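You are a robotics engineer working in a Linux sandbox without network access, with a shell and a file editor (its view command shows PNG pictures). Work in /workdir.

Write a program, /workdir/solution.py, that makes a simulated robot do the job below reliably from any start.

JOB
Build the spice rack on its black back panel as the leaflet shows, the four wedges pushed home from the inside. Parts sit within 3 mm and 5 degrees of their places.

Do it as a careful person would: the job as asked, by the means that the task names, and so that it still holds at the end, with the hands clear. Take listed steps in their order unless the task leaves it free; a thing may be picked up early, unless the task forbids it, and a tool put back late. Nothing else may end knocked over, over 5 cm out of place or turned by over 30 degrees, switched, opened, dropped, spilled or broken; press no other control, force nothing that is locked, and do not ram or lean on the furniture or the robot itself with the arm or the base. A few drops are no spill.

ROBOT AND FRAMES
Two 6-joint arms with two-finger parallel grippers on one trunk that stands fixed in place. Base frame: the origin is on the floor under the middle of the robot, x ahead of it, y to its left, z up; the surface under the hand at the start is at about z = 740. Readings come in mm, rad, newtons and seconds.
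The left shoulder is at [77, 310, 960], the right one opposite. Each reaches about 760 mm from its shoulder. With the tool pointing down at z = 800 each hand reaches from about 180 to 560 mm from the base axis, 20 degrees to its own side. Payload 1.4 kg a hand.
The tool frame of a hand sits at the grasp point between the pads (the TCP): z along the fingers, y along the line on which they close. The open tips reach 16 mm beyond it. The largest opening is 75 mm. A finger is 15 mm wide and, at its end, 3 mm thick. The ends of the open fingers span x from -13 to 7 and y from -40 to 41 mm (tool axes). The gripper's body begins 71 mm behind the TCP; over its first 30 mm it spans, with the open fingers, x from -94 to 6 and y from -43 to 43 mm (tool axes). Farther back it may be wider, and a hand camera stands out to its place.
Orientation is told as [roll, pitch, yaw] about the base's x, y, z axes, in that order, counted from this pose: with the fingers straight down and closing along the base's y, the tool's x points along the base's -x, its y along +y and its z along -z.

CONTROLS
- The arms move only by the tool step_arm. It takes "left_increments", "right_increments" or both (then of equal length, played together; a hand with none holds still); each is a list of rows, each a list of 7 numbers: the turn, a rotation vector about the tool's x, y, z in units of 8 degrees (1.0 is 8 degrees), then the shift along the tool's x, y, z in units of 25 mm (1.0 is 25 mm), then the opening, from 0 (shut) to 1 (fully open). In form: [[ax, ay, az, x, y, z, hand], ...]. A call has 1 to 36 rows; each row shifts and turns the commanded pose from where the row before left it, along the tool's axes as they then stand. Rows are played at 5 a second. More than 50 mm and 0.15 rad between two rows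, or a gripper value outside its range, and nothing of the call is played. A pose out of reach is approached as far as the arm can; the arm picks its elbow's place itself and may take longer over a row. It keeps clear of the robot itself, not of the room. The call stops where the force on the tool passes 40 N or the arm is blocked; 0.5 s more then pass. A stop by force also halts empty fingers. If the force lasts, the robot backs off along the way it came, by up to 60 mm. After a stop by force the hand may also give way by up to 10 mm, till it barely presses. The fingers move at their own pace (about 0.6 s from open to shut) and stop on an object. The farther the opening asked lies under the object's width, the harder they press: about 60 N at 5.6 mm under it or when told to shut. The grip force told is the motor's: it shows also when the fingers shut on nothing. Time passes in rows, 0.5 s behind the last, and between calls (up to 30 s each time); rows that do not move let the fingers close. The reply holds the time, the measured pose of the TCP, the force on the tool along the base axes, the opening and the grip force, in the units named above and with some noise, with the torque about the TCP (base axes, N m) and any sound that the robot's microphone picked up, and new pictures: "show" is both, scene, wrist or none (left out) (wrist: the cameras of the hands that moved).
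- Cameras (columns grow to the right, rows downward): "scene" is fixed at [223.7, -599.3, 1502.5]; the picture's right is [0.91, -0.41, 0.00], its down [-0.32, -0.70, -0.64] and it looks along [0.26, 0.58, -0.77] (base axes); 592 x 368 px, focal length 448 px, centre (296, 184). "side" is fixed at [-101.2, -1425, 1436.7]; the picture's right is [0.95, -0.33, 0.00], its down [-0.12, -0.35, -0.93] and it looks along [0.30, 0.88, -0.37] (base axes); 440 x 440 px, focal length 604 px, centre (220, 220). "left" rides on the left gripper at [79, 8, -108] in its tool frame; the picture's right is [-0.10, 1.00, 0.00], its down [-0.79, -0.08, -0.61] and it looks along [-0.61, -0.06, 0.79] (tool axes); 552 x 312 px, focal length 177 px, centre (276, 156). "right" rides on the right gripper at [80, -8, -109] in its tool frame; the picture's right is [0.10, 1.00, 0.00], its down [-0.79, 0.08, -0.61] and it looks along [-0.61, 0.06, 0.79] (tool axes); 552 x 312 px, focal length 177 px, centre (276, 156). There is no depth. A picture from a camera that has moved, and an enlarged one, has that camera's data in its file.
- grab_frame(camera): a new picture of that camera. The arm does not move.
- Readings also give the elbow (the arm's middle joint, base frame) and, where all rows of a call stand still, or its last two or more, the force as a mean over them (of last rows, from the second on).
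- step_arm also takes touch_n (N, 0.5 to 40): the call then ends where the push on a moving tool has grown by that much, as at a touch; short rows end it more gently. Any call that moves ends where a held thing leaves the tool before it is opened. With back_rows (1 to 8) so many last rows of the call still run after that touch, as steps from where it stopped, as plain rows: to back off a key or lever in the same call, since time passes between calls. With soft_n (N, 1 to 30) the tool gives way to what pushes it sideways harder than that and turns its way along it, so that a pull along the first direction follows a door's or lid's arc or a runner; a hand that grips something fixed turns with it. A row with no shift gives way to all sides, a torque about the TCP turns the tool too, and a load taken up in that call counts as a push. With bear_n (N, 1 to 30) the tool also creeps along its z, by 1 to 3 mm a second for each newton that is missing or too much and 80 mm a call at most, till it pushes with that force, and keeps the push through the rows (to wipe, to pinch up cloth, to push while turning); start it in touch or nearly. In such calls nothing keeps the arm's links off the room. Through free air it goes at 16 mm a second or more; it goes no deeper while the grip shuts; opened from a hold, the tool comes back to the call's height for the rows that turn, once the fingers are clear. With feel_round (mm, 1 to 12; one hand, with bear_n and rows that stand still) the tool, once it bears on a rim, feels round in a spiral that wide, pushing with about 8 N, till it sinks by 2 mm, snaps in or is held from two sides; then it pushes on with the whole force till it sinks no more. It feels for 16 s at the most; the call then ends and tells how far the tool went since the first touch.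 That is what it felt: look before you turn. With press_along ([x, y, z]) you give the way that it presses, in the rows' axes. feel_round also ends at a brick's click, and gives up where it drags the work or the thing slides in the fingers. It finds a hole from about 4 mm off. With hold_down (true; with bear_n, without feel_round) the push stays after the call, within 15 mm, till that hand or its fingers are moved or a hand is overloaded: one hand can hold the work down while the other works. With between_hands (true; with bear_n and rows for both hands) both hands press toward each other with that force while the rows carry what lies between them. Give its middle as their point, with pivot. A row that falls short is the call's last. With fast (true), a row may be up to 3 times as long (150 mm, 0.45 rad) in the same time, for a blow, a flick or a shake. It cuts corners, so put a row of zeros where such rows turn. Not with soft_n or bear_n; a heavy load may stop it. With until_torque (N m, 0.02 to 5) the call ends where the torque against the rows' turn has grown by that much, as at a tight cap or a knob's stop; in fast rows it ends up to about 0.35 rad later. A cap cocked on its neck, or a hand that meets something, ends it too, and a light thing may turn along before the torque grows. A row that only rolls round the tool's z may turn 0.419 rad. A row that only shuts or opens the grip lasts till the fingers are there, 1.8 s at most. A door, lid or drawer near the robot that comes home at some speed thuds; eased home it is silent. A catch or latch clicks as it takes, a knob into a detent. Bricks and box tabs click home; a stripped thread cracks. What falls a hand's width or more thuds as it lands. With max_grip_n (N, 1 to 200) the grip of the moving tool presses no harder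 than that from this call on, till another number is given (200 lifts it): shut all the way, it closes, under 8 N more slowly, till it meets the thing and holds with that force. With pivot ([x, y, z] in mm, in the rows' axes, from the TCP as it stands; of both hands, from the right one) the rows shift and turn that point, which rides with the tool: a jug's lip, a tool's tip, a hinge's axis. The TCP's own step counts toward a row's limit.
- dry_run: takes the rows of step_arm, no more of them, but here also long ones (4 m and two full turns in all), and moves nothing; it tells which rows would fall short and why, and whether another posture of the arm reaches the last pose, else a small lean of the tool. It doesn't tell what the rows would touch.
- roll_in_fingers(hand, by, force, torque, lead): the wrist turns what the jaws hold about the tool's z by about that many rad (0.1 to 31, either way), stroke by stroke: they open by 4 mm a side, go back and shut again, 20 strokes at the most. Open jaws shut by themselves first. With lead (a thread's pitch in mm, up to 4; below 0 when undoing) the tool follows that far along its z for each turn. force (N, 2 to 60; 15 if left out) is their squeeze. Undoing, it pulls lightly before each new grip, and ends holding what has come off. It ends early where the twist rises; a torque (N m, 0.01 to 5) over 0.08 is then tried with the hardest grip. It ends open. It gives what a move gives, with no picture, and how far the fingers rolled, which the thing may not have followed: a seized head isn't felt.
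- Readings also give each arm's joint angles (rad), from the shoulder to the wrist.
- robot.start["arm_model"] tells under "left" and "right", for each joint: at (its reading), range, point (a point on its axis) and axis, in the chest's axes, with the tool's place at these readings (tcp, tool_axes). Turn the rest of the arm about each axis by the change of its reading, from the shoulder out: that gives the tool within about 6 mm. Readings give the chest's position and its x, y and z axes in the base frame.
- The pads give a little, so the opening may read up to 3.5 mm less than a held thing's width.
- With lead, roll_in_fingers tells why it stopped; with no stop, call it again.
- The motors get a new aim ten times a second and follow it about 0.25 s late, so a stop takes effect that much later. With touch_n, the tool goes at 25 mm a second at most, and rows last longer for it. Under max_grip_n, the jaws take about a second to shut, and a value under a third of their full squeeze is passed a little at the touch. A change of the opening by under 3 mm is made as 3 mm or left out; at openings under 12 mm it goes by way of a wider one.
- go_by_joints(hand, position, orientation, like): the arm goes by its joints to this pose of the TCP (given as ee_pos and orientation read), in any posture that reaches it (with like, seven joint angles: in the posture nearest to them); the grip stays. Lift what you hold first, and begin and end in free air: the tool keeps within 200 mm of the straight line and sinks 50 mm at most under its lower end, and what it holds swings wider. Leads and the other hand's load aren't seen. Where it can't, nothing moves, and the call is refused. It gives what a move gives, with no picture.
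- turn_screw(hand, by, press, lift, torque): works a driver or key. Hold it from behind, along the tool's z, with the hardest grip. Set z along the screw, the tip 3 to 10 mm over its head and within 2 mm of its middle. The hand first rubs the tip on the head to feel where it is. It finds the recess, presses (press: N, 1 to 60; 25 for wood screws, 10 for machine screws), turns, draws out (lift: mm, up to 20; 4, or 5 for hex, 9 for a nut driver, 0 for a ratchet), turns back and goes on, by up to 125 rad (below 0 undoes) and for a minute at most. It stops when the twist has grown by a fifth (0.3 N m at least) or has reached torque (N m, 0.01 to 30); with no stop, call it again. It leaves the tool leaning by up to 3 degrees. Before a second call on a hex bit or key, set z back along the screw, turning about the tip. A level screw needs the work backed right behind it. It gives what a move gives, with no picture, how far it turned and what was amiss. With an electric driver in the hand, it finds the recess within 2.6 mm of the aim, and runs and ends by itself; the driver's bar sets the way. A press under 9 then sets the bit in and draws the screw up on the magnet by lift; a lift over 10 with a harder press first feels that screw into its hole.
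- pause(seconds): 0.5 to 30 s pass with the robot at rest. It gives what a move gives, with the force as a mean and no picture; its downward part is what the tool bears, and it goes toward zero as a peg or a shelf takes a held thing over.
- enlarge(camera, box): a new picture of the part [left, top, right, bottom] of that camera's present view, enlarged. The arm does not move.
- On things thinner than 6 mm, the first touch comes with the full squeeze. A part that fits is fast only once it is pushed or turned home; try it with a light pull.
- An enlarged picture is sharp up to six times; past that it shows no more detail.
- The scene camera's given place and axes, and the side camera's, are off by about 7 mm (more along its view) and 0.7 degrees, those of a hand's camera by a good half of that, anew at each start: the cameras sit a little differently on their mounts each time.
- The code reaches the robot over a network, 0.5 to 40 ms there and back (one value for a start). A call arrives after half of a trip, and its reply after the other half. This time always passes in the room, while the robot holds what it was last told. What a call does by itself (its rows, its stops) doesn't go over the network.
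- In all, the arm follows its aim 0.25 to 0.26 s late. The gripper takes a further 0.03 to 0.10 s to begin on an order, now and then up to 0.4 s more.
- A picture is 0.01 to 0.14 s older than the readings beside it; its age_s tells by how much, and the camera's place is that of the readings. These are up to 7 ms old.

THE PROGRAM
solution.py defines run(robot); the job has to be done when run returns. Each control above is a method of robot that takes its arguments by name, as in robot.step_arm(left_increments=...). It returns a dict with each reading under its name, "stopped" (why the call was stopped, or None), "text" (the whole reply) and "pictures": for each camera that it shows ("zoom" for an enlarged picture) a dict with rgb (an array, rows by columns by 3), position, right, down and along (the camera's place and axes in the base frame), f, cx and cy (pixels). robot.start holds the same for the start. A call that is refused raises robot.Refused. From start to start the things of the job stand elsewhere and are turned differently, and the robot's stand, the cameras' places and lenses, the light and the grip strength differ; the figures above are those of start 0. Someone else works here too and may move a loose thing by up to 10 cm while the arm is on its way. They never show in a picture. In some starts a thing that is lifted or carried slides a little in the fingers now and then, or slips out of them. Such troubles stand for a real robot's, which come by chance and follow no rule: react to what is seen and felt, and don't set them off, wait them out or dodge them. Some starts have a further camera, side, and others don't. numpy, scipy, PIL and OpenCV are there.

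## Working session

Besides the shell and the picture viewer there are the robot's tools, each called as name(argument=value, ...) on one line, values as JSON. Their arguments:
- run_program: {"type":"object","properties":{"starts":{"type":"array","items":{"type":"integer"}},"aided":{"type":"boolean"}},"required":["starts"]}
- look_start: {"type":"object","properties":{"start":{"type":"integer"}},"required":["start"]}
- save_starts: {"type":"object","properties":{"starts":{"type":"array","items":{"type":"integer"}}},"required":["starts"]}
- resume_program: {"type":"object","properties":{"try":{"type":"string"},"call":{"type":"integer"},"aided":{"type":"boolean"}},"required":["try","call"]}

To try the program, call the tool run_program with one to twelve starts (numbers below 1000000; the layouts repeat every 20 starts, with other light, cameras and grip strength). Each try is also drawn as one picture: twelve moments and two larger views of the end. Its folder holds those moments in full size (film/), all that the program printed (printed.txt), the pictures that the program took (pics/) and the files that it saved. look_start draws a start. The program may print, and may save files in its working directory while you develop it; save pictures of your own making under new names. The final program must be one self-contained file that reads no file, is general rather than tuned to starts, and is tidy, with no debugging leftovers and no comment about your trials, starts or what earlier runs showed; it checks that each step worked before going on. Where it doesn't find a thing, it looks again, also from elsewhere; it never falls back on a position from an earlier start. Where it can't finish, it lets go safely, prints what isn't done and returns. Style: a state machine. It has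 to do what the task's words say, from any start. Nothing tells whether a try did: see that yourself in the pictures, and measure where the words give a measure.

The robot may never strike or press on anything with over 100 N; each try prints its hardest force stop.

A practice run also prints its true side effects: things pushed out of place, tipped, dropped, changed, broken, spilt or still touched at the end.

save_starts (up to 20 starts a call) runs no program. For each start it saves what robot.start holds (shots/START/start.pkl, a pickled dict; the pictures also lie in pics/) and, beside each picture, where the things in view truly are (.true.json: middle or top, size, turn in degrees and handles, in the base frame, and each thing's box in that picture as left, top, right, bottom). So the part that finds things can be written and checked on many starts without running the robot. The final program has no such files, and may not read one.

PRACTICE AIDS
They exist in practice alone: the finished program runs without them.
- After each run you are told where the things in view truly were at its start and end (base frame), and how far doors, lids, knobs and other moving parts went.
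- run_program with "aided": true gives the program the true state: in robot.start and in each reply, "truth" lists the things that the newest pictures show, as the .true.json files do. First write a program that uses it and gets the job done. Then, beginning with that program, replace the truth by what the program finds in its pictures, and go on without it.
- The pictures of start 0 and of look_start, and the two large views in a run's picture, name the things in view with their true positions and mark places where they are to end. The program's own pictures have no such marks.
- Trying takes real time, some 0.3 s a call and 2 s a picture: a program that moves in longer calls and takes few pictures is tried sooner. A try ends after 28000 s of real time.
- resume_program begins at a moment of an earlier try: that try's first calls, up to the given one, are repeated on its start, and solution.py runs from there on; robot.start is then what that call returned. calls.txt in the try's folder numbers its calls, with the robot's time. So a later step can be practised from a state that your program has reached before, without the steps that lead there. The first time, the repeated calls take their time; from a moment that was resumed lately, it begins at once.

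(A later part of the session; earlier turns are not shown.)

```bash
cd /workdir; cat src/e_work.py src/f_survey.py
```

```text
# ---------------------------------------------------------------- looking, taking and putting down

def on_bench(mm, degrees):
    return spread([mm, mm, 0.15], [0.1, 0.1, degrees])


SEATED = spread(0.25, 0.15)


def play_in_fingers(part, mm, degrees):
    """Covariance, in the part's frame, of a slide and a twist between the pads."""
    gain = adjoint(inv(part.local))
    return gain @ spread([mm, 0.4, mm], [0.7, degrees, 0.7]) @ gain.T


class Workplace:
    """The two hands and what they know of the bench."""

    SEEN = 0.4

    def __init__(self, robot):
        self.robot, self.belief, self.bench = robot, Belief(), BenchMap()
        self.hands = [Hand(robot, name, self.belief) for name in ("left", "right")]
        self.things, self.back, self.clutter = [], None, np.zeros((0, 3))

    def add(self, board, T, cov=None, parent=None):
        thing = Node(T, parent, board)
        self.things.append(thing)
        if cov is not None:
            self.belief.put(thing, cov)
        return thing

    def remove(self, thing):
        self.things.remove(thing)
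        self.belief.forget(thing)

    def add_holder(self, part):
        """Adds the plate and the cleats that keep a board upright."""
        self.add(PLATE, levelled(part.world, BENCH_Z + 3))
        for way in (-1, 1):
            self.add(CLEAT, levelled(part.world, BENCH_Z + 17) @ shift(y=way * (part.board.size[1] / 2 + 5)))

    def all(self, *boards):
        return [t for t in self.things if t.board in boards]

    def standing(self, *but):
        """All things that no hand holds."""
        return [t for t in self.things if t not in but and t not in [hand.held for hand in self.hands]]

    def obstacles(self, *but):
        return Obstacles(self.standing(*but), self.clutter)

    def parts_near(self, T, distance, *but):
        return [t for t in self.standing(*but) if t.board not in FIXTURES
                and np.linalg.norm(apply(t.world, t.board.skin) - T[:3, 3], axis=1).min() < distance]

    # -- looking

    def find_mount(self, hand):
        box = hand.shoot().view().box_round(apply(hand.pose, block((8, -10), (-48, 48), (16, -12))), 3)
        view = View(hand.enlarged(box), hand.camera)
        fit = FingerFit(hand, view).step([view], 8, 30, 200).loosen(8).step([view], 8, 8)
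        if fit.found[fit.fingers] > 0.5:
            self.belief.absorb(fit)
        else:
            fit.undo()
        self.belief.forget(fit.fingers)
        return fit.found[fit.fingers] > 0.5

    def study(self, shots, targets, close_ups=()):
        """Fits the targets to a shot from one hand or from each, and to close-ups of some points while the shots
        are new. Returns the targets that it saw."""
        wide, near, targets = [shot.view() for shot in shots], None, list(targets)
        while targets:
            fit = Fit(self.belief, targets, self.things, wide)
            fit.step(wide, 8, 35, 150).loosen(8).step(wide, 6, 10)
            near = near or [shot.close_up(view.box_round(points())) for shot, view in zip(shots, wide) for points in close_ups]
            fit.loosen(4).step(wide + near, 8, 10).loosen(2).step(wide + near, 8, 5)
            missing = [t for t in targets if fit.count[t] >= 8 and fit.found[t] < self.SEEN]
            if not missing:
                self.belief.absorb(fit)
                return [t for t in targets if fit.count[t] >= 8]
            fit.undo()
            targets.remove(min(missing, key=fit.found.get))
        return []

    def look(self, hands, targets, close_ups=()):
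        seen = self.study([hand.shoot() for hand in hands], targets, close_ups)
        for hand in hands:
            hand.keep_correction()
        return seen

    @staticmethod
    def near_tips(part, tool, size=30):
        """The points for a close-up of where the fingers meet a part."""
        return lambda: apply(part.world @ tool, block((-size, size), (-size, size), (-10, 20)))

    # -- moving

    def travel(self, hand, target):
        """Brings the tool to a pose, round the things on the bench."""
        load = hand.held and Solid(apply(hand.held.local, hand.held.board.corners()), 2)
        goal = hand.postures([target])[0][0]
        hand.follow(find_route(hand, goal, self.obstacles(), load))
        hand.settle(target, 2.0, 0.8)

    def park(self, hand):
        rest = shift(290, hand.side * 370, 990) @ rot("z", hand.side * 10) @ DOWN
        if gap(hand.pose, rest)[0] > 20:
            hand.follow(find_route(hand, hand.postures([rest])[0][0], self.obstacles(), None))

    def make_way_for(self, hand):
        self.park(self.hands[hand is self.hands[0]])

    # -- taking and letting go

    def close_on(self, hand, part, grasp):
        """Closes the hand on a part, looking at it on the way."""
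        self.make_way_for(hand)
        hand.opening = grasp.opening
        self.travel(hand, part.world @ grasp.approach @ HOVER)
        for height in (28, 0):
            self.belief.widen(part, on_bench(1.5, 1.5))
            if part not in self.look([hand], [part], [self.near_tips(part, grasp.approach)]):
                raise Setback(f"a {NAMES[part.board]} is not where it was")
            hand.glide(part.world @ grasp.approach @ shift(z=-height))
            hand.settle(part.world @ grasp.approach @ shift(z=-height))
        hand.grip(0)
        hand.grasp = grasp
        if not hand.is_holding():
            self.open_and_leave(hand)
            raise Setback(f"the fingers missed a {NAMES[part.board]}")

    def take(self, hand, part, grasp):
        """Grips a part and lifts it."""
        self.close_on(hand, part, grasp)
        hand.held = part
        part.attach(hand.frame)
        twist = to_vector(inv(grasp.approach) @ inv(part.local)) * [1, 0, 1, 0, 1, 0]
        part.local = inv(grasp.tool @ from_vector(twist))
        self.belief.put(part, play_in_fingers(part, 1.5 + abs(grasp.slew) / 10, 1.5))
        self.carry(hand, LIFT @ part.world, speed=50)

    def carry(self, hand, *targets, **options):
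        """Moves the held part along straight lines through poses."""
        hand.glide(*[T @ inv(hand.held.local) for T in targets], **options)

    def hold_at(self, hand, target, mm=0.8, degrees=0.4):
        self.carry(hand, target)
        hand.settle(target @ inv(hand.held.local), mm, degrees)

    def bring(self, hand, target, company, close_ups):
        """Carries the held part to a pose, and looks how it sits in the fingers and what lies below."""
        part = hand.held
        self.travel(hand, target @ inv(part.local))
        self.belief.widen(part, play_in_fingers(part, 2.5, 3))
        seen = self.look([hand], [part] + company, close_ups)
        if part not in seen or not hand.is_holding():
            raise Setback(f"a {NAMES[part.board]} has slipped")
        return seen

    def put_down(self, hand, T):
        part = hand.held
        company, close_up = self.parts_near(T, 120), self.near_tips(part, hand.grasp.tool)
        self.bring(hand, LIFT @ T, company, [close_up])
        self.hold_at(hand, shift(z=4) @ T, 1.2, 0.7)
        self.carry(hand, T, speed=20, pushes=[(np.array([0, 0, -1.5]), T[:3, 3])])
        self.let_go(hand, levelled(part.world, T[2, 3]), None, on_bench(2, 3))
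        if part not in self.look([hand], [part] + company, [close_up]):
            raise Setback(f"a {NAMES[part.board]} did not stay where it was put")

    def let_go(self, hand, local, parent, cov):
        part, hand.held = hand.held, None
        part.local, part.parent = local, parent
        self.belief.put(part, cov)
        self.open_and_leave(hand)

    def open_and_leave(self, hand):
        hand.aim = hand.read
        hand.grip(hand.grasp.opening)
        hand.glide(hand.pose @ HOVER)


# ---------------------------------------------------------------- finding things

def ramp(x, low, high):
    return np.clip((x - low) / (high - low), 0, 1)


def tones(rgb):
    """Log brightness, redness and greenness."""
    red, green, blue = np.moveaxis(np.log(rgb + 15), -1, 0)
    return np.concatenate([colour(rgb), (green - (red + blue) / 2)[..., None]], -1)


def cues(light, red, green):
    """From 0 to 1, how much a colour is of each kind; its tones are given relative to the bench's."""
    warm, dark = ramp(red, 0.15, 0.4), ramp(light, -0.4, -0.7) * ramp(red, 0.5, 0.3)
    coloured = ramp(np.abs(green), 0.1, 0.2)
    return {"warm": warm, "dark": dark, "pale": warm * ramp(light, 0, 0.4) * ramp(red, 1.1, 0.85),
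            "bench": ramp(np.abs(red), 0.3, 0.15) * ramp(light, -0.9, -0.6) * (1 - coloured),
            "thing": np.max([ramp(red, 0.35, 0.5), ramp(light, -0.7, -1.0), ramp(light, 0.5, 0.8), coloured], axis=0)}


class Sweep:
    """What several shots agree on, at any height over the bench. What the screens hide is left out."""

    PITCH = BenchMap.PITCH / 2
    CELLS = np.indices(2 * np.array(BenchMap.SHAPE)).transpose(1, 2, 0) * PITCH + BenchMap.CORNER

    def __init__(self, shots, screens=()):
        self.views, self.cues = [shot.fixed_view() for shot in shots], []
        middle = self.points(0)[60:260:4, 100:500:4].reshape(-1, 3)
        for shot, view in zip(shots, self.views):
            rgb = np.vstack([v.colours_at(middle) for s, v in zip(shots, self.views) if s.hand is shot.hand])
            blue = rgb[:, 2] - rgb[:, 0]
            relative = tones(view.smooth) - np.median(tones(rgb[blue > np.median(blue)]), axis=0)
            self.cues.append(cues(*np.moveaxis(relative, 2, 0)))
        for view in self.views:
            view.hide([apply(t.world, t.board.corners()) for t in screens], 1.5)

    def points(self, height):
        return np.dstack([self.CELLS, np.full(self.CELLS.shape[:2], BENCH_Z + height)])

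    def level(self, cue, height):
        """For each cell at this height, from 0 to 1, how surely every view that sees it shows the cue there."""
        sums, origin = np.array([0.3, 0.4]), [*BenchMap.CORNER, BENCH_Z + height, 1]
        for view, shown in zip(self.views, self.cues):
            camera = view.camera.world
            lens = np.array([[view.f, 0, view.centre[0]], [0, view.f, view.centre[1]], [0, 0, 1]])
            warp = lens @ inv(camera)[:3] @ np.c_[[0, self.PITCH, 0, 0], [self.PITCH, 0, 0, 0], origin]
            votes = (np.dstack([1 - shown[cue], np.ones_like(shown[cue])]) * (1 - view.hidden[..., None])).astype(np.float32)
            votes = cv2.warpPerspective(votes, warp, self.CELLS.shape[1::-1], flags=cv2.INTER_LINEAR | cv2.WARP_INVERSE_MAP)
            squares = ((self.CELLS[:, :1, 0] - camera[0, 3]) ** 2 + (self.CELLS[:1, :, 1] - camera[1, 3]) ** 2
                       + (origin[2] - camera[2, 3]) ** 2) / 450 ** 2
            sums = sums + votes / (1 + squares * squares * squares)[..., None]
        return np.exp(-2.5 * sums[..., 0] / sums[..., 1]).astype(np.float32)

    def section(self, board, T, height):
        """A template of the board's cross-section at a height, set against a ring round it."""
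        half = int(max(board.size) / 2 / self.PITCH) + 14
        offsets = (np.indices((2 * half + 1,) * 2).reshape(2, -1).T - half) * self.PITCH
        local = apply(inv(T @ board.plane), np.c_[offsets, np.full(len(offsets), BENCH_Z + height)])
        inside = (np.abs(local) <= board.half).all(1)
        inside[inside] = board.contains(local[inside, :2])
        away = cv2.distanceTransform((~inside).reshape(2 * half + 1, -1).astype(np.uint8), cv2.DIST_L2, 3) * self.PITCH
        inside, ring = away == 0, (away > 2.5) & (away < 8 + min(board.size[:2]) / 15)
        return (inside / inside.sum() - ring / ring.sum()).astype(np.float32)

    def bare(self):
        """The largest patch of bench that nothing stands on."""
        bare = cv2.morphologyEx((self.level("bench", 0) > 0.45).astype(np.uint8), cv2.MORPH_OPEN, np.ones((5, 5), np.uint8))
        patches = cv2.connectedComponents(bare, connectivity=4)[1]
        return patches == 1 + np.bincount(patches.ravel(), minlength=2)[1:].argmax()

    def behind_front_edge(self):
        return self.CELLS[..., 0] > self.CELLS[(self.bare().sum(1) > 60).argmax(), 0, 0] + 12

    def candidates(self, board, sign, most):
        """The poses where the board shows its sign best, the best first."""
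        levels = np.array([self.level(sign.cue, height) for height in sign.heights]) * self.behind_front_edge()
        best, best_yaw = np.full(levels[0].shape, -1.0), np.zeros(levels[0].shape)
        for yaw in sign.yaws:
            score = np.mean([cv2.filter2D(level, -1, self.section(board, rot("z", yaw) @ sign.rest, height))
                             for level, height in zip(levels, sign.heights)], axis=0)
            best, best_yaw = np.maximum(best, score), np.where(score > best, yaw, best_yaw)
        for _ in range(most):
            cell = np.unravel_index(best.argmax(), best.shape)
            if best[cell] < 0.12:
                break
            yield shift(*self.CELLS[cell]) @ rot("z", best_yaw[cell]) @ sign.rest
            offsets = (self.CELLS - self.CELLS[cell]) @ rot("z", best_yaw[cell])[:2, :2]
            best[(np.abs(offsets) < board.size[:2] * [0.8, 0.5] + 10).all(2)] = -1


def resting(board, foot=0.0):
    return shift(z=BENCH_Z + foot + board.size[2] / 2)


Sign = collections.namedtuple("Sign", "rest cue heights yaws")

# How each thing rests, the cue that shows it, the heights over the bench where it does, and the headings to try.
SIGNS = {
    BACK: Sign(resting(BACK), "dark", [11.5], range(0, 180, 4)),
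    RAIL: Sign(resting(RAIL), "warm", [8], range(0, 180, 3)),
    SHELF: Sign(resting(SHELF, 6), "pale", [65.5], range(0, 180, 3)),
    SIDE: Sign(resting(SIDE, 6), "pale", [77, 103.5], range(0, 360, 3)),
    DIVIDER: Sign(resting(DIVIDER, 6), "pale", [65.5], range(0, 180, 4)),
    LEAFLET: Sign(shift(z=BENCH_Z + 1) @ rot("x", -27) @ shift(0, 10, 148.5), "warm", [6, 30], range(-130, -49)),
    WEDGE: Sign(resting(WEDGE), "warm", [5], range(0, 180, 10)),
}
KIT = {BACK: 1, SIDE: 2, SHELF: 2, DIVIDER: 1, RAIL: 2, WEDGE: 4}


def overlap(board, T, thing):
    """Whether a board at this pose would pass through the thing."""
    local = apply(inv(thing.world @ thing.board.plane) @ T, board.skin)
    local = local[(np.abs(local) < thing.board.half + [0, 0, 1]).all(1)]
    return thing.board.contains(local[:, :2]).sum() > len(board.skin) / 10


class Survey:
    """Looks over the bench with both hands' cameras, finds the parts, and learns how the arms' readings err."""

    # Where the tool goes, for the left hand: x, y, z, heading and tilt.
    STATIONS = ((340, 70, 960, -20, -5), (400, 230, 950, -75, 0), (470, 330, 930, -25, 15),
                (330, 300, 950, 20, -5), (440, 70, 940, 45, 10), (270, 110, 950, 60, -15))

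    def __init__(self, work, shots):
        self.work, self.belief, self.shots = work, work.belief, shots
        for part in work.all(*KIT):
            self.belief.forget(part)
        self.before = list(self.belief.nodes), self.belief.cov.copy()

    @classmethod
    def go_round(cls, work, turn):
        """Takes the shots; each turn from slightly other places."""
        shots, aside = [], shift(0, 35 * np.sin(2.4 * turn)) @ rot("z", 15 * np.sin(1.7 * turn))
        for hand in work.hands:
            work.make_way_for(hand)
            hand.opening = hand.FULL_OPENING
            for x, y, z, heading, tilt in cls.STATIONS:
                work.travel(hand, shift(x, y * hand.side, z) @ aside @ rot("z", heading * hand.side) @ rot("y", -tilt) @ DOWN)
                shots.append(hand.shoot())
        return cls(work, shots)

    def calibrate(self, mm, degrees):
        """Fits the arms' errors and the parts' places to all shots, beginning with the doubts from before them."""
        self.belief.nodes, self.belief.cov = list(self.before[0]), self.before[1].copy()
        parts = self.work.all(*KIT)
        for part in parts:
            self.belief.put(part, on_bench(mm, degrees) if part.parent is None else SEATED)
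        for shot in self.shots:
            self.work.study([shot], parts)
        for hand in self.work.hands:
            hand.update_pose()

    def confirm(self, board, poses, cov, *but):
        """Fits the board from each of the poses to the shots that show it; returns the best agreement and pose."""
        others, results = self.work.standing(*but), []
        for T in poses:
            thing, belief = Node(T, None, board), Belief()
            belief.put(thing, cov)
            views = [shot.fixed_view() for shot in self.shots]
            views = sorted(views, key=lambda v: -len(edge_points(v, thing, others + [thing], 4)[0]))[:6]
            fit = Fit(belief, [thing], others, views)
            fit.step(views, 5, 12, 40).loosen(6).step(views, 4, 5)
            results.append((fit.score, fit.found[thing] * (fit.count[thing] >= 15), thing.local))
        return max(results, key=lambda result: result[0])[1:]

    def is_there(self, part):
        return self.confirm(part.board, [part.world], spread(1.5, 1), part)[0] > (0.4 if part.parent is None else 0.3)

    def find_back(self):
        work = self.work
        for T in Sweep(self.shots).candidates(BACK, SIGNS[BACK], 1):
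            work.back = back = work.back or work.add(BACK, T)
            back.local = min(T, T @ rot("z", 180), key=lambda S: gap(S, back.local)[1])
            self.calibrate(12, 4)
            if not any(t.parent is back for t in work.things):
                back.local = self.confirm(BACK, [back.local, back.local @ rot("z", 180)], on_bench(2, 1), back)[1]

    def search(self, board):
        """Adds the parts of this kind that are not known yet."""
        work, in_holder = self.work, board in (SIDE, SHELF, DIVIDER)
        if len(work.all(board)) == KIT[board]:
            return
        screens = [t for t in work.things if t.board is not BACK] if board is WEDGE else []
        for T in Sweep(self.shots, screens).candidates(board, SIGNS[board], KIT[board] + 5):
            if len(work.all(board)) < KIT[board] and not any(overlap(board, T, thing) for thing in work.things):
                flips = (0, 180) if board in (SIDE, WEDGE) else (0,)
                agreement, T = self.confirm(board, [T @ rot("z", a) for a in flips], on_bench(4, 1 + 300 / board.size[0]))
                if agreement > (0.25 if in_holder else 0.55):
                    part = work.add(board, T, on_bench(3, 3))
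                    if in_holder and all(gap(T, plate.world)[0] > 60 or abs(apply(inv(plate.world), T[:3, 3])[1]) > 20
                                         for plate in work.all(PLATE)):
                        work.add_holder(part)

    def map_bench(self):
        """Notes where the bench is bare, and piles up points where other people's things stand."""
        bench, things = self.work.bench, self.work.things
        sweep, own = Sweep(self.shots, things), bench.under_any(things, 16)
        bench.bare |= sweep.bare()[::2, ::2] | bench.under_any(things, 8)
        solid, clutter = ~own & sweep.behind_front_edge()[::2, ::2], []
        for height in range(5, 200, 12):
            solid &= (sweep.level("thing", height) > 0.45)[::2, ::2]
            rim = solid & (cv2.erode(solid.astype(np.uint8), np.ones((3, 3), np.uint8)) == 0)
            clutter.append(sweep.points(height)[::2, ::2][rim])
        self.work.clutter = np.vstack(clutter)

    def run(self):
        """Drops the parts that are no longer where they were and looks for the missing ones. Returns what is still missing."""
        work = self.work
        if work.back is None or not self.is_there(work.back):
            self.find_back()
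        else:
            self.calibrate(3, 1.5)
        if work.back is None or not self.is_there(work.back):
            return [BACK]
        for part in work.all(SIDE, SHELF, DIVIDER, RAIL, WEDGE):
            if not self.is_there(part):
                work.remove(part)
        for board in (RAIL, SHELF, SIDE, DIVIDER):
            self.search(board)
        self.calibrate(5, 2)
        if not work.all(LEAFLET):
            for T in Sweep(self.shots, work.things).candidates(LEAFLET, SIGNS[LEAFLET], 1):
                work.add(LEAFLET, T)
        self.search(WEDGE)
        self.map_bench()
        return [board for board, number in KIT.items() if len(work.all(board)) < number]
```

```bash
cd /workdir; cat src/g_job.py; cat devrun.py exp1.py ed.py show.py
```

```text
# ---------------------------------------------------------------- the joints of the rack

class Fitting:
    """How a part is worked into its place, in the axes of that place. A leading point of the part goes in first,
    with the part tilted; a push to the side then finds the wall of the hole, and the part is straightened.
    Each stroke is the leading point's offset from its place, the part's tilt, the force, and the share of that
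    force which the leading point bears. The whole can be mirrored."""

    def __init__(self, entry, way, lead, mirrors, hover, strokes):
        self.entry, self.way, self.lead = shift(*entry), np.array(way, float), np.array(lead, float)
        self.mirrors = [np.array(m, float) for m in mirrors]
        self.hover, self.strokes = hover, strokes

    def pose(self, mirror, offset, tilt):
        """The part's pose relative to its place."""
        R = (rot("x", tilt[0]) @ rot("y", tilt[1]) @ rot("z", tilt[2]))[:3, :3] * np.outer(mirror, mirror)
        return pose((self.lead + offset) * mirror, R) @ shift(*(-self.lead * mirror))

    def play(self):
        """Covariance of a part that is in its place, but perhaps not quite home."""
        return spread(0.2 + 2 * np.abs(self.way), [0.3, 0.8, 0.2])

    def push(self, mirror, place, T, force, share):
        """The force and the point where it acts, in the base frame, with the part at pose T."""
        middle = self.way * (self.lead @ self.way)
        return place[:3, :3] @ (force * mirror), apply(T, (middle + share * (self.lead - middle)) * mirror)


def halving_joint(half_span, entry):
    return Fitting((0, 0, entry), (0, 0, -1), (half_span, 0, -30), [(1, 1, 1), (-1, 1, 1)], (0, 0, 68), [
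        ((0, 0, 64), (0, 0, 0), (0, 0, 0), 0),
        ((0, 0, 52), (0, 0, 0), (0, 0, 0), 0),
        ((0, 0, 33), (0, 0, 0), (0, 0, 0), 0),
        ((0, 0, 24), (0, 0, 0), (0, 0, 0), 0),
        ((0, 0, 0), (0, 0, 0), (0, 0, -6), 0)])


FITTINGS = {
    SIDE: Fitting((0, 0, 35), (0, 0, -1), (-60, 6, -49), [(1, 1, 1), (1, -1, 1)], (0, 0, 24), [
        ((2.5, -2.5, 15.5), (-8, -3, -0.5), (0, 0, 0), 0),
        ((2.5, -2.5, 10.1), (-8, -3, -0.5), (0, 0, -2), 0.8),
        ((0, 0, 9), (-8, -3, -0.5), (-1.2, 2.3, -2), 0.8),
        ((0, 0, 6.5), (-4.5, -1, 0), (-0.4, 2, -2.5), 0.2),
        ((0, 0, 3), (-1.5, 0, 0), (0, 0.8, -3), 0),
        ((0, 0, 0), (0, 0, 0), (0, 0, -6), 0)]),
    SHELF: halving_joint(SIDE_X, 98),
    DIVIDER: halving_joint(45, 76),
    RAIL: Fitting((0, 0, 42), (0, 0, -1), (SIDE_X, 0, -4.5), [(1, 1, 1), (-1, 1, 1)], (0, 0, 34), [
        ((2.5, 0, 31.5), (0, 4, 0), (0, 0, 0), 0),
        ((2.5, 0, 25.5), (0, 4, 0), (0, 0, -1.2), 1),
        ((0, 0, 24), (0, 4, 0), (-1.5, 0, -1.2), 1),
        ((0, 0, 20), (0, 2.5, 0), (-0.5, 0, -1.2), 1),
        ((0, 0, 14), (0, 1, 0), (0, 0, -2), 0),
        ((0, 0, 0), (0, 0, 0), (0, 0, -6), 0)]),
    WEDGE: Fitting((-38, 0, 22), (1, 0, 0), (23, 4.5, -11), [(1, 1, 1), (1, -1, 1)], (-37, 0, 5), [
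        ((-35, -2.5, 1.2), (0, 0, -12), (0, 0, 0), 0),
        ((-28.6, -2.5, 1.2), (0, 0, -12), (1.2, 0, 0), 0),
        ((-27.5, 0, 1.2), (0, 0, -12), (1.2, 1.2, 0), 0),
        ((-25, 0, 1), (0, 0, -4), (1.5, 0.8, 0), 0),
        ((-17, 0, 0.5), (0, 0, 0), (1.5, 0, 0), 0),
        ((0, 0, 0), (0, 0, 0), (2.5, 0, 0), 0)]),
}


class Slot:
    """A place on the back panel, the ways round that a part may sit in it, and the part that sits there."""

    def __init__(self, board, place, turns=(0,)):
        self.board, self.part = board, None
        self.places = [place @ rot("z", turn) for turn in turns]


def leaflet_order():
    return ([Slot(SIDE, shift(x, 0, 43.5) @ rot("z", 90)) for x in (-SIDE_X, SIDE_X)]
            + [Slot(SHELF, shift(0, y, 36), (0, 180)) for y in SHELF_Y]
            + [Slot(DIVIDER, shift(0, np.mean(SHELF_Y), 36), (90, -90))]
            + [Slot(RAIL, shift(0, y, 70.5), (0, 180)) for y in RAIL_Y]
            + [Slot(WEDGE, rot("z", turn) @ shift(SIDE_X + 1, way * y, 86)) for turn, way in ((0, 1), (180, -1)) for y in RAIL_Y])


class Errand:
    """One move of one part with one grasp: into a slot, given the place in it, or else to a pose on the bench."""

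    def __init__(self, cost, hands, costs, part, target, slot=None):
        row, column = np.unravel_index(costs.argmin(), costs.shape)
        self.cost, self.hand, self.grasp = cost, hands[row], GRASPS[part.board][column]
        self.part, self.target, self.slot = part, target, slot


# ---------------------------------------------------------------- the job

class Job:
    """The state machine. Each state does one step and returns the next state."""

    RACK_X = 415.0
    REGRASP_COST = 2.0

    def __init__(self, robot):
        self.work = Workplace(robot)
        self.hands, self.belief = self.work.hands, self.work.belief
        self.slots, self.errand, self.surveys = leaflet_order(), None, 0

    def run(self, state):
        setbacks = 0
        while state:
            try:
                state = state()
            except Setback as setback:
                print("Setback:", setback)
                setbacks += 1
                state = self.recover if setbacks < 3 else None

    @property
    def back(self):
        return self.work.back

    def prepare(self):
        for hand in self.hands:
            if not self.work.find_mount(hand):
                raise Setback("mount")
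        return self.survey

    def survey(self):
        self.surveys += 1
        missing = Survey.go_round(self.work, self.surveys - 1).run()
        for slot in self.slots:
            slot.part = slot.part if slot.part in self.work.things else None
        if missing:
            raise Setback(f"a {NAMES[missing[0]]} cannot be found")
        return self.choose

    def recover(self):
        for hand in self.hands:
            if hand.held and hand.is_holding():
                return None
            if hand.held:
                self.work.let_go(hand, levelled(hand.held.world, BENCH_Z + hand.held.board.size[2] / 2), None, on_bench(10, 10))
        return self.survey

    # -- what is where

    def mounted(self):
        return [slot.part for slot in self.slots if slot.part]

    def loose(self, *boards):
        return [t for t in self.work.standing(*self.mounted()) if t.board in boards]

    def open_slots(self):
        """The slots that the leaflet's present step has still to fill."""
        empty = [slot for slot in self.slots if not slot.part]
        return [slot for slot in empty if slot.board is empty[0].board]

    def building_site(self):
        """Where the back panel should lie so that both hands reach every joint."""
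        T = self.back.world
        square = 90 * np.sign(yaw_of(T))
        fixed = self.work.obstacles(self.back, *self.mounted(), *self.loose(RAIL, WEDGE))
        near_enough = -45 < T[0, 3] - self.RACK_X < 22 and abs(yaw_of(T) - square) < 10 and fixed.room_for(BACK, T) > 6
        if near_enough or self.mounted():
            return T
        sites = [shift(self.RACK_X, y, T[2, 3]) @ rot("z", square) for y in range(-120, 121, 4)]
        return max(sites, key=lambda S: min(fixed.room_for(BACK, S), 40) - 0.05 * abs(S[1, 3]))

    def way_to(self, site):
        """Poses for the back panel on its way to the site, turning early or late as the holders allow."""
        T, fixed = self.back.world, self.work.obstacles(self.back, *self.loose(RAIL, WEDGE))
        steps, turn = np.linspace(0, 1, 13), wrap(yaw_of(site) - yaw_of(T))
        ways = [[shift(*(T[:3, 3] + s * (site - T)[:3, 3])) @ rot("z", yaw_of(T) + turn * s ** power) for s in steps]
                for power in (1, 0.5, 2)]
        return max(ways, key=lambda way: sum(min(fixed.room_for(BACK, S), 10) for S in way))

    def rack_before(self, board, site):
        """The rack as it will stand at the site when the turn of this kind of part has come."""
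        earlier = itertools.takewhile(lambda slot: slot.board is not board, self.slots)
        return [Node(site, None, BACK)] + [Node(site @ s.places[0], None, s.board) for s in earlier]

    # -- choosing what to do

    def placing_costs(self, slots, site, obstacles):
        """For each way of filling one of the slots: the slot, the place, and the costs for each hand and grasp."""
        board = slots[0].board
        fine_work = np.array([grasp.cost for grasp in GRASPS[board]])
        return [(slot, place, access(self.hands, board, site @ place, obstacles, fine_work, site @ place @ FITTINGS[board].entry))
                for slot in slots for place in slot.places]

    def taking_costs(self, part, obstacles):
        return access(self.hands, part.board, part.world, obstacles)

    def spots_for(self, part, keep_free=()):
        """Where a part can be put down: on the bench, or on the back panel while no shelf is on it."""
        spots = self.work.bench.spots(part.board, self.work.standing(part) + list(keep_free))
        if part.board is SIDE:
            obstacles = self.work.obstacles(part)
            poses = [self.back.world @ shift(x, 0, 55) @ rot("z", yaw) for x in (-20, 0, 20) for yaw in range(0, 360, 15)]
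            spots += [(T, 0.5) for T in poses if obstacles.room_for(SIDE, T) > 25]
        return spots

    def clearing_errand(self, site, way):
        """The move of a rail or wedge that is in the back panel's way, or that the rack would put out of reach."""
        swept = [Node(T, None, BACK) for T in way]
        for part in self.loose(RAIL, WEDGE):
            neighbours = [t for t in self.work.standing(part, self.back) if t.board in FIXTURES + (part.board,)]
            rack = self.rack_before(part.board, site)
            later = Obstacles(neighbours + rack, self.work.clutter)
            in_the_way = min(Obstacles([part]).room_for(BACK, T) for T in way) < 10 and site is not self.back.world
            if not in_the_way and self.taking_costs(part, later).min() < 7:
                continue
            now = self.work.obstacles(part)
            slots = [slot for slot in self.slots if slot.board is part.board]
            placing = np.min([costs for _, _, costs in self.placing_costs(slots, site, Obstacles(rack))], axis=0)
            cost, costs, T = stopover(self.hands, part.board, self.spots_for(part, swept), self.taking_costs(part, now),
                                      placing, now, later)
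            if T is not None:
                return Errand(cost, self.hands, costs, part, T)
        return None

    def building_errand(self):
        """The easiest move that brings the leaflet's present step forward."""
        slots = self.open_slots()
        parts = self.loose(slots[0].board)
        ways = self.placing_costs(slots, self.back.world, self.work.obstacles())
        taking = {part: self.taking_costs(part, self.work.obstacles(part)) for part in parts}
        errands = [Errand((taking[part] + placing).min(), self.hands, taking[part] + placing, part, place, slot)
                   for part in parts for slot, place, placing in ways]
        placing = np.min([costs for _, _, costs in ways], axis=0)
        for part in sorted(parts, key=lambda p: taking[p].min()):
            if taking[part].min() + placing.min() + self.REGRASP_COST + 2 < min(e.cost for e in errands):
                others = self.work.obstacles(part)
                cost, costs, T = stopover(self.hands, part.board, self.spots_for(part), taking[part], placing, others, others)
                if T is not None:
                    errands.append(Errand(cost + self.REGRASP_COST, self.hands, costs, part, T))
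        best = min(errands, key=lambda e: e.cost, default=None)
        if best is None or not np.isfinite(best.cost):
            raise Setback(f"no {NAMES[slots[0].board]} can be reached")
        return best

    # -- states

    def choose(self):
        if not self.open_slots():
            return None
        if not self.mounted():
            site = self.building_site()
            self.errand = self.clearing_errand(site, self.way_to(site))
            if self.errand:
                return self.pick_up
            if site is not self.back.world:
                return self.draw_back_near
        self.errand = self.building_errand()
        return self.pick_up

    def draw_back_near(self):
        """Pinches the back panel between a slot and its edge and slides it to the building site."""
        back, site = self.back, self.building_site()
        obstacles, costs = self.work.obstacles(back), 0.0
        for T in self.way_to(site)[::6]:
            costs = access(self.hands, BACK, T, obstacles, costs, T)
        if not np.isfinite(costs.min()):
            raise Setback("the back panel cannot be reached")
        errand = Errand(0, self.hands, costs, back, site)
        hand, grasp = errand.hand, errand.grasp
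        self.work.close_on(hand, back, grasp)
        asked = back.world
        for _ in range(7):
            distance, angle = gap(back.world, site)
            if distance < 8 and angle < 3:
                break
            T = self.way_to(site)[int(np.ceil(12 * min(1, 45 / distance, 9 / (angle + 0.01))))]
            lead = to_vector(inv(back.world) @ asked)
            asked = T @ from_vector(np.r_[lead[:3].clip(-20, 20), lead[3:].clip(-0.1, 0.1)])
            hand.glide(asked @ grasp.tool, speed=50)
            back.local = levelled(hand.pose @ inv(grasp.tool), site[2, 3])
            self.belief.put(back, on_bench(5, 3))
            if back not in self.work.look([hand], [back]):
                break
        self.work.open_and_leave(hand)
        self.belief.widen(back, on_bench(2, 1.5))
        if back not in self.work.look([hand], [back]):
            raise Setback("the back panel is not where it was drawn to")
        return self.choose

    def pick_up(self):
        errand = self.errand
        self.work.take(errand.hand, errand.part, errand.grasp)
        return self.line_up if errand.slot else self.put_down

    def put_down(self):
        self.work.put_down(self.errand.hand, self.errand.target)
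        return self.choose

    def place(self):
        return self.back.world @ self.errand.target

    def joint_close_ups(self):
        """Close-ups of the two ends of the errand's part, with what lies under them."""
        part = self.errand.part
        if part.board is WEDGE:
            return [lambda: apply(self.place(), block((-62, 10), (-20, 20), (-11, 16)))]
        x, z = part.board.size[0] / 2, part.board.size[2] / 2
        return [lambda way=way: np.vstack([apply(T, block((0.15 * way * x, way * x), (-25, 25), [h]))
                                           for T, h in ((part.world, z), (part.world, -z - 12))]) for way in (-1, 1)]

    def line_up(self):
        """Holds the part just before its place and looks at both."""
        hand, part = self.errand.hand, self.errand.part
        fitting, rack = FITTINGS[part.board], [self.back] + self.mounted()
        self.belief.widen(self.back, on_bench(1.0, 0.5))
        if not set(rack) & set(self.work.bring(hand, self.place() @ fitting.entry, rack, [])):
            raise Setback("the rack is not where it was")
        self.work.hold_at(hand, self.place() @ shift(*fitting.hover), 1.5, 0.6)
        self.belief.widen(part, play_in_fingers(part, 0.7, 0.7))
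        if part not in self.work.look([hand], [part] + rack, self.joint_close_ups()):
            raise Setback(f"a {NAMES[part.board]} has slipped")
        return self.insert

    def mirrors(self):
        """The ways of tilting the part, the one that leaves the arm most room first."""
        hand, part = self.errand.hand, self.errand.part
        fitting, obstacles = FITTINGS[part.board], self.work.obstacles()

        def ease(mirror):
            tool = self.place() @ fitting.pose(mirror, *fitting.strokes[1][:2]) @ inv(part.local)
            return min(hand.postures([tool])[1][0], 0.3) + min(obstacles.clearance(tool, hand.width), 3) / 10
        return sorted(fitting.mirrors, key=ease, reverse=True)

    def lag(self, T, point):
        """How far the held part is behind pose T on its way in, at a point of it that is given for that pose."""
        part = self.errand.part
        return (apply(inv(T), point) - apply(inv(T) @ part.world @ inv(T), point)) @ FITTINGS[part.board].way

    def insert(self):
        hand, part, place = self.errand.hand, self.errand.part, self.place()
        fitting, mirror = FITTINGS[part.board], self.mirrors()[0]
        across = place[:3, :3].T[fitting.way == 0]
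        self.work.hold_at(hand, place @ fitting.pose(mirror, *fitting.strokes[0][:2]))
        for offset, tilt, force, share in fitting.strokes[1:]:
            T = place @ fitting.pose(mirror, offset, tilt)
            force, point = fitting.push(mirror, place, T, force, share)
            self.work.carry(hand, T, speed=30, pushes=[(force, point)])
            for shake in (0.7, 1.4):
                if self.lag(T, point) > 3:
                    pushes = [(force + shake * size * axis, point) for axis in across for size in (1, 1, -1, -1, 0)]
                    self.work.carry(hand, *[T] * len(pushes), pushes=pushes)
            if self.lag(T, point) > 5:
                raise Setback(f"a {NAMES[part.board]} does not go in")
        return self.release

    def release(self):
        """Lets the part go and looks whether it sits in its place."""
        errand = self.errand
        hand, part = errand.hand, errand.part
        self.work.carry(hand, self.place())
        self.work.let_go(hand, errand.target, self.back, FITTINGS[part.board].play())
        errand.slot.part = part
        self.belief.widen(self.back, on_bench(3, 1.5))
        if part not in self.work.look([hand], [self.back] + self.mounted(), self.joint_close_ups()):
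            raise Setback(f"a {NAMES[part.board]} is not in its place")
        print("off by", np.round(to_vector(inv(errand.target) @ part.local) * [1, 1, 1, 57, 57, 57], 1))
        part.local = errand.target
        self.belief.put(part, SEATED)
        return self.choose
import sys,os,re,pickle,json,time
sys.path.insert(0,'/workdir')
from dev import *
import dev
M=load('abcdefg')
def start_no(): return int(re.search(r'start(\d+)',os.getcwd()).group(1))
class Counted:
    def __init__(s,robot,n=0): s._r=robot;s.n=n;s.start=robot.start;s.Refused=robot.Refused;s.last=robot.start
    def __getattr__(s,k):
        if k.startswith('__'): raise AttributeError(k)
        f=getattr(s._r,k)
        def g(**a):
            r=f(**a);s.n+=1;s.last=r;return r
        return g
BOARDS={k:v for k,v in M.__dict__.items() if isinstance(v,M.Board)}
def save(obj,robot,tag):
    class P(pickle.Pickler):
        def persistent_id(s,o):
            if o is robot: return 'robot'
            if isinstance(o,M.Board):
                for k,v in BOARDS.items():
                    if v is o: return k
    with open(f'state_{robot.n}.pkl','wb') as f: P(f).dump(obj)
    print(f'[state {robot.n} {tag}]')
def restore(path,robot):
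    class U(pickle.Unpickler):
        def persistent_load(s,k): return robot if k=='robot' else BOARDS[k]
    return U(open(path,'rb')).load()
def fmt(T):
    from scipy.spatial.transform import Rotation
    return '(%.1f %.1f %.1f | %.1f %.1f %.1f)'%(*T[:3,3],*Rotation.from_matrix(T[:3,:3]).as_euler('xyz',degrees=True))
def name(t): return next((k for k,v in BOARDS.items() if v is t.board),'?').lower()
LOOKS=[0];QUIET=[False]
def hook(robot):
    ab=M.Belief.absorb;st=M.Fit.step;un=M.Fit.undo
    def step(s,views,*a,**k):
        s.views=views;return st(s,views,*a,**k)
    def report(fit,tag):
        if isinstance(fit,M.FingerFit) or QUIET[0]: return
        LOOKS[0]+=1
        d=fit.drift().reshape(-1,6)
        big=' '.join('%s %.1f/%.1f'%(name(n) if n.board else 'f',np.linalg.norm(x[:3]),np.degrees(np.linalg.norm(x[3:]))) for n,x in zip(fit.nodes,d) if np.linalg.norm(x[:3])>.7 or np.linalg.norm(x[3:])>.01)
        print(f'  look{LOOKS[0]} c{robot.n} {tag}',' '.join('%s %.2f/%d'%(name(t),fit.found[t],fit.count[t]) for t in fit.targets if fit.count[t]),'| moved',big)
        ims=[draw(M,v,fit.things,fit.targets) for v in fit.views]
        os.makedirs('L',exist_ok=True);grid(ims,2 if len(ims)>1 else 1,f'L/{LOOKS[0]}.png')
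    def absorb(s,fit): report(fit,'');ab(s,fit)
    def undo(fit): report(fit,'UNDO');un(fit)
    M.Belief.absorb=absorb;M.Fit.step=step;M.Fit.undo=undo
def seed_truth(W,s,mm=3,deg=2):
    rng=np.random.default_rng(s)
    for n in truth_nodes(M,start_truth(s)):
        W.add(n.board,n.local@M.shift(*rng.normal(0,mm,2))@M.rot('z',rng.normal(0,deg)*(n.board in(M.WEDGE,M.RAIL,M.BACK))),M.on_bench(mm*1.5,deg*1.5))
globals().update({k:v for k,v in M.__dict__.items() if not k.startswith('__')})
def seed_fixtures(W,s):
    for t in list(W.things):
        if t.board in(SIDE,SHELF,DIVIDER): W.add_holder(t)
    xh=[t for t in W.things if t.board is SIDE][0].world[0,3]
    lf=[t for t in start_truth(s) if t['name']=='leaflet']
    c,yaw=(lf[0]['centre'],lf[0]['yaw']) if lf else ((xh+284,-20),-93)
    W.add(LEAFLET,shift(c[0],c[1],740)@rot('z',yaw)@shift(y=-97)@rot('x',-27)@shift(z=148.5))
    b=W.bench;b.bare=(b.cells[...,0]>xh-265)&(b.cells[...,0]<xh+200)&(b.cells[...,1]>-440)&(b.cells[...,1]<390)
STATES=('survey','recover','choose','draw_back_near','pick_up','put_down','line_up','insert','release')
def gname(e): 
    g=e.grasp;T=g.tool;return '%s %s u%.0f turn%.0f tilt%.0f'%(e.hand.name,name(e.part),(T@[1,0,16,1])[0],yaw_of(T@DOWN),-np.degrees(np.arcsin(T[2,0])))+(' slew%d'%g.slew if g.slew else '')
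def trace(robot,states=None,keep=True,strokes=True):
    def wrap_(n):
        f=getattr(Job,n)
        def g(self):
            if keep and n in('choose','insert','line_up'): 
                with open(os.devnull,'w') as nul:
                    o=sys.stdout;sys.stdout=nul;save(self,robot,n);sys.stdout=o
            t=time.time();c=robot.n
            if n not in('choose',): print(f'{n} c{c}')
            QUIET[0]=n=='survey'
            try: r=f(self)
            finally:
                QUIET[0]=False
                if n=='survey': print('  survey %.0fs'%(time.time()-t),compare(self.work,start_no()) if self.surveys==1 else [(name(p),fmt(p.world)) for p in self.work.all(*KIT) if p.parent is None])
            if n=='choose':
                e=self.errand
                print(f'choose c{c} {time.time()-t:.0f}s ->',r and r.__name__,*((gname(e),'cost %.1f'%e.cost,'from',fmt(e.part.world),'SLOT' if e.slot else 'to',fmt(e.target)) if e and r and r.__name__=='pick_up' else ()))
            return r
        g.__name__=n;setattr(Job,n,g)
    for n in states or STATES: wrap_(n)
    if strokes:
        car=Workplace.carry
        def carry(W,hand,*T,**k):
            car(W,hand,*T,**k)
            if k.get('pushes'): print('   stroke',len(T),fmt(inv(T[-1])@hand.held.world),'Fz',hand.force[2],'w',hand.width)
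        Workplace.carry=carry
def resume(robot,run,n,state,**k):
    robot=Counted(robot,n);hook(robot);trace(robot,**k)
    J=restore(glob.glob(f'/workdir/runs/{run}_*')[0]+f'/state_{n}.pkl',robot)
    for t in J.work.things: assert t.board in BOARDS.values()
    J.run(getattr(J,state))
def compare(W,s):
    out=[]
    for t in truth_nodes(M,start_truth(s)):
        c=[x for x in W.things if x.board is t.board];x=min(c,key=lambda x:np.linalg.norm((x.world-t.world)[:3,3]),default=None)
        if x is None: out.append(name(t)+' NONE');continue
        a=wrap(yaw_of(x.world)-yaw_of(t.world));a=wrap(2*a)/2 if t.board in(RAIL,SHELF,DIVIDER) else a
        out.append('%s %.1f/%.1f'%(name(t)[:2],np.linalg.norm((x.world-t.world)[:3,3]),a))
    return ' '.join(out)
def whole(robot,**k):
    robot=Counted(robot);hook(robot);trace(robot,**k);J=Job(robot);J.run(J.prepare);print('END c%d'%robot.n,len(J.mounted()),'mounted')
import sys;sys.path.insert(0,'/workdir')
from devrun import *
def run(robot):
    ins=Job.insert
    def insert(J):
        if J.errand.part.board is not SHELF: return ins(J)
        W=J.work;h=J.errand.hand;part=J.errand.part;o=W.hands[h is W.hands[0]]
        c=J.place()[:3,3]
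        W.travel(o,shift(c[0]+40,c[1]+o.side*235,925)@rot('z',-o.side*95)@DOWN)
        sides=J.mounted()
        cu=[lambda w=w:apply(J.place(),block((w*75,w*125),(-25,25),(0,65))) for w in(-1,1)]
        def look(tag,q=True):
            QUIET[0]=q
            W.belief.widen(part,play_in_fingers(part,.4,.4));W.belief.widen(J.back,on_bench(1,.5))
            for s in sides: W.belief.widen(s,spread([.1,.2,.1],[.7,.02,.05]))
            pre=inv(J.place())@part.world
            W.look([h,o],[part,J.back]+sides,cu);QUIET[0]=False
            r=inv(J.place())@part.world
            ends=[apply(inv(s.world)@part.world,[np.sign(apply(inv(part.world),s.world[:3,3])[0])*100,0,-30]) for s in sides]
            print(tag,'pre',fmt(pre),'vis',fmt(r),'joints x',[round(e[1],1) for e in ends],'y',[round(e[0]+75,1) for e in ends],'Fz',h.force[2],'w',h.width)
        look('first',False)
        for dx,dy in [(0,0),(1,0),(-1,0),(0,1),(0,-1),(1.6,0),(-1.6,0),(0,1.6),(0,-1.6),(2.5,0),(0,2.5)]:
            print('--',dx,dy)
            W.hold_at(h,J.place()@shift(dx,dy,66),.5,.3)
            car(W,h,J.place()@shift(dx,dy,36),speed=30);look(' at36')
            car(W,h,J.place()@shift(dx,dy,25),speed=20);look(' at25',dx!=1.6)
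            car(W,h,J.place()@shift(0,0,66),speed=40);look(' up  ')
        return None
    car=Workplace.carry
    Job.insert=insert
    whole(robot,keep=False)
def sub(f,a,b,n=1):
    f='/workdir/src/'+[x for x in __import__('os').listdir('/workdir/src') if x.startswith(f+'_')][0] if len(f)==1 else f
    s=open(f).read();assert s.count(a)==n,(f,a,s.count(a));open(f,'w').write(s.replace(a,b))
def between(f,a,b,new):
    """replace from the start of a up to (not including) b"""
    f='/workdir/src/'+[x for x in __import__('os').listdir('/workdir/src') if x.startswith(f+'_')][0] if len(f)==1 else f
    s=open(f).read();assert s.count(a)==1,(f,a,s.count(a));i=s.index(a);j=s.index(b,i+1) if b else len(s);open(f,'w').write(s[:i]+new+s[j:])
from dev import *
d=glob.glob(f'/workdir/runs/{sys.argv[1]}*')[0];ims=[];raw='-r' in sys.argv;k=2 if '-2' in sys.argv else 1
for n in [a for a in sys.argv[2:] if a[0]!='-']:
    im=np.array(Image.open(f'{d}/L/{n}.png'));t=[im[y:y+312,x:x+552][::-1,::-1].copy() for y in range(0,im.shape[0],312) for x in range(0,im.shape[1],552)]
    t=[cv2.resize(x,None,fx=k,fy=k,interpolation=cv2.INTER_CUBIC) for x in t if x.any()];cv2.putText(t[0],n,(3,14),0,.5,(255,255,0),1);ims+=t
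grid(ims,3 if k==1 else 2)
```

View /workdir/start0/pics/000_scene.png

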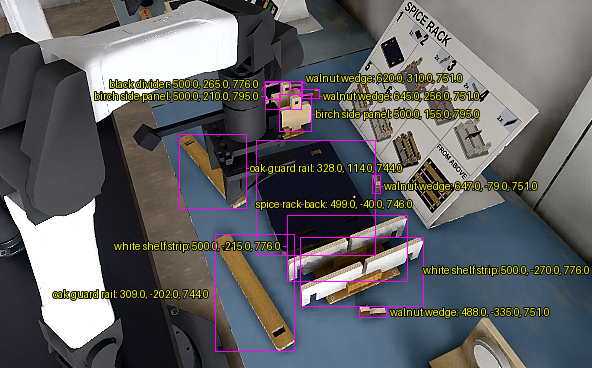

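```bash
cd /workdir; ls runs | tail -20; cat runs/025_start10/printed.txt | cut -c1-220; ls runs/025_start10; cat dev.py
```

```text
012_start0
013_start0
014_start0
015_start0
016_start0
017_start0
018_start0
019_start0
020_start0
021_start0
022_start21
022_start22
022_start24
022_start25
022_start30
022_start38
024_start0
024_start10
024_start3
025_start10
survey c4
  survey 42s ba 1.6/-0.0 si 1.3/-0.1 sh 0.5/-0.0 ra 0.6/0.1 we 1.8/-0.7 we 2.3/-0.2 si 1.1/-0.0 sh 0.6/-0.1 ra 2.2/-0.5 we 0.6/-1.8 we 0.4/0.1 di 1.0/-0.1
choose c37 3s -> pick_up left side u-20 turn0 tilt8 cost 1.0 from (400.7 210.1 793.9 | -0.1 -0.0 -0.1) SLOT (-100.0 0.0 43.5 | 0.0 0.0 90.0)
pick_up c37
  look1 c42  side 0.79/126 | moved side 0.8/0.2
  look2 c46  side 0.72/128 | moved 
line_up c51
  look3 c53  side 1.00/35 back 0.98/122 | moved side 0.8/0.3
  look4 c57  side 0.99/84 back 0.94/265 | moved 
insert c57
   stroke 1 (-0.4 0.5 0.5 | -0.1 -0.1 -0.1) Fz 2.4 w 11.5
   stroke 1 (-2.9 2.4 -1.7 | 0.6 0.4 -0.1) Fz -1.3 w 11.5
   stroke 1 (-2.6 3.0 -1.5 | 0.6 0.2 -0.1) Fz -1.0 w 11.5
   stroke 1 (-2.0 1.5 -1.9 | 0.3 0.4 -0.4) Fz -0.1 w 11.5
   stroke 1 (-2.6 1.3 -0.1 | 0.1 0.6 -0.5) Fz 7.9 w 11.5
release c65
  look5 c71  back 0.84/249 side 0.99/183 | moved back 2.4/0.3 f 1.0/0.1
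off by [-0.  -0.1  0.2 -0.   0.1 -0. ]
choose c71 1s -> pick_up left side u-20 turn0 tilt16 cost 1.6 from (400.8 155.2 794.2 | -0.1 -0.2 -0.0) SLOT (100.0 0.0 43.5 | 0.0 0.0 90.0)
pick_up c71
  look6 c75  side 0.90/118 | moved 
  look7 c78  side 0.93/122 | moved 
line_up c84
  look8 c87  side 0.97/38 back 0.77/43 side 0.97/31 | moved 
  look9 c91  side 0.99/92 back 0.75/123 side 0.94/51 | moved 
insert c91
   stroke 1 (-0.7 1.5 0.1 | 0.3 0.0 -0.3) Fz 1.2 w 11.5
   stroke 1 (-1.5 1.9 0.0 | 0.2 -0.0 -0.5) Fz 2.0 w 11.5
   stroke 1 (-1.1 2.8 2.9 | 0.5 0.0 -0.3) Fz 5.8 w 11.5
   stroke 1 (-1.3 1.4 6.0 | -0.0 0.2 -0.5) Fz 10.4 w 11.5
   stroke 10 (-0.5 1.8 6.4 | 0.3 -0.2 -0.3) Fz 10.1 w 11.5
   stroke 10 (-0.6 1.8 6.7 | 0.0 -0.2 -0.3) Fz 11.9 w 11.5
Setback: a side panel does not go in
recover c100
END c100 1 mounted
L
calls.txt
film
film.png
pics
printed.txt
solution.py
import numpy as np,cv2,pickle,json,glob,os,sys,time
from PIL import Image
def draw(M,view,things,targets=None,scale=1,gamma=.8,spacing=3,label=None):
    im=(255*(view.rgb/255.)**gamma).astype('u1')
    if True:
        im=im.copy();im[cv2.morphologyEx(view.hidden,cv2.MORPH_GRADIENT,np.ones((2,2),'u1'))>0]=(0,160,0)
    im=cv2.resize(im,None,fx=scale,fy=scale,interpolation=cv2.INTER_CUBIC)
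    for t in (targets or things):
        pts,px,n,m,e=M.edge_points(view,t,things,spacing*2)
        for p in (px+.5)*scale-.5:
            cv2.circle(im,(int(p[0]*16),int(p[1]*16)),12 if scale>1 else 8,(255,0,0),-1,cv2.LINE_AA,4)
    if label: cv2.putText(im,label,(3,12),0,.42,(255,255,0),1,cv2.LINE_AA)
    return im
def grid(ims,cols,out='/workdir/v/z.png'):
    h=max(i.shape[0] for i in ims);w=max(i.shape[1] for i in ims)
    W=np.zeros((h*((len(ims)+cols-1)//cols),w*cols,3),'u1')
    for j,i in enumerate(ims): W[(j//cols)*h:(j//cols)*h+i.shape[0],(j%cols)*w:(j%cols)*w+i.shape[1]]=i
    Image.fromarray(W).save(out)
def load(parts):
    import types
    M=types.ModuleType('M');sys.modules['M']=M
    for p in parts:
        f=glob.glob(f'/workdir/src/{p}_*.py')[0]
        exec(compile(open(f).read(),f,'exec'),M.__dict__)
    return M
def camT(p):
    from scipy.spatial.transform import Rotation
    T=np.eye(4);T[:3,:3]=Rotation.from_matrix(np.c_[p['right'],p['down'],p['along']]).as_matrix();T[:3,3]=p['position'];return T
def truth_nodes(M,truth):
    B={'spice rack back':M.BACK,'birch side panel':M.SIDE,'white shelf strip':M.SHELF,'oak guard rail':M.RAIL,'walnut wedge':M.WEDGE,'black divider':M.DIVIDER}
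    out=[]
    for t in truth:
        if t['name'] in B:
            c=np.array(t['centre'],float)
            if t['name']=='oak guard rail' and c[2]<750:c[2]=744.5
            n=M.Node(M.shift(*c)@M.rot('z',t['yaw']),None,B[t['name']]);n.name=t['name'];out.append(n)
    return out
def start_truth(s):
    th={}
    for f in sorted(glob.glob(f'/workdir/shots/{s%20}/pics/*.true.json')):
        for t in json.load(open(f))['things']: th[(t['name'],tuple(t['centre']))]=t
    return list(th.values())
np.set_printoptions(precision=2,suppress=True,linewidth=200)
```

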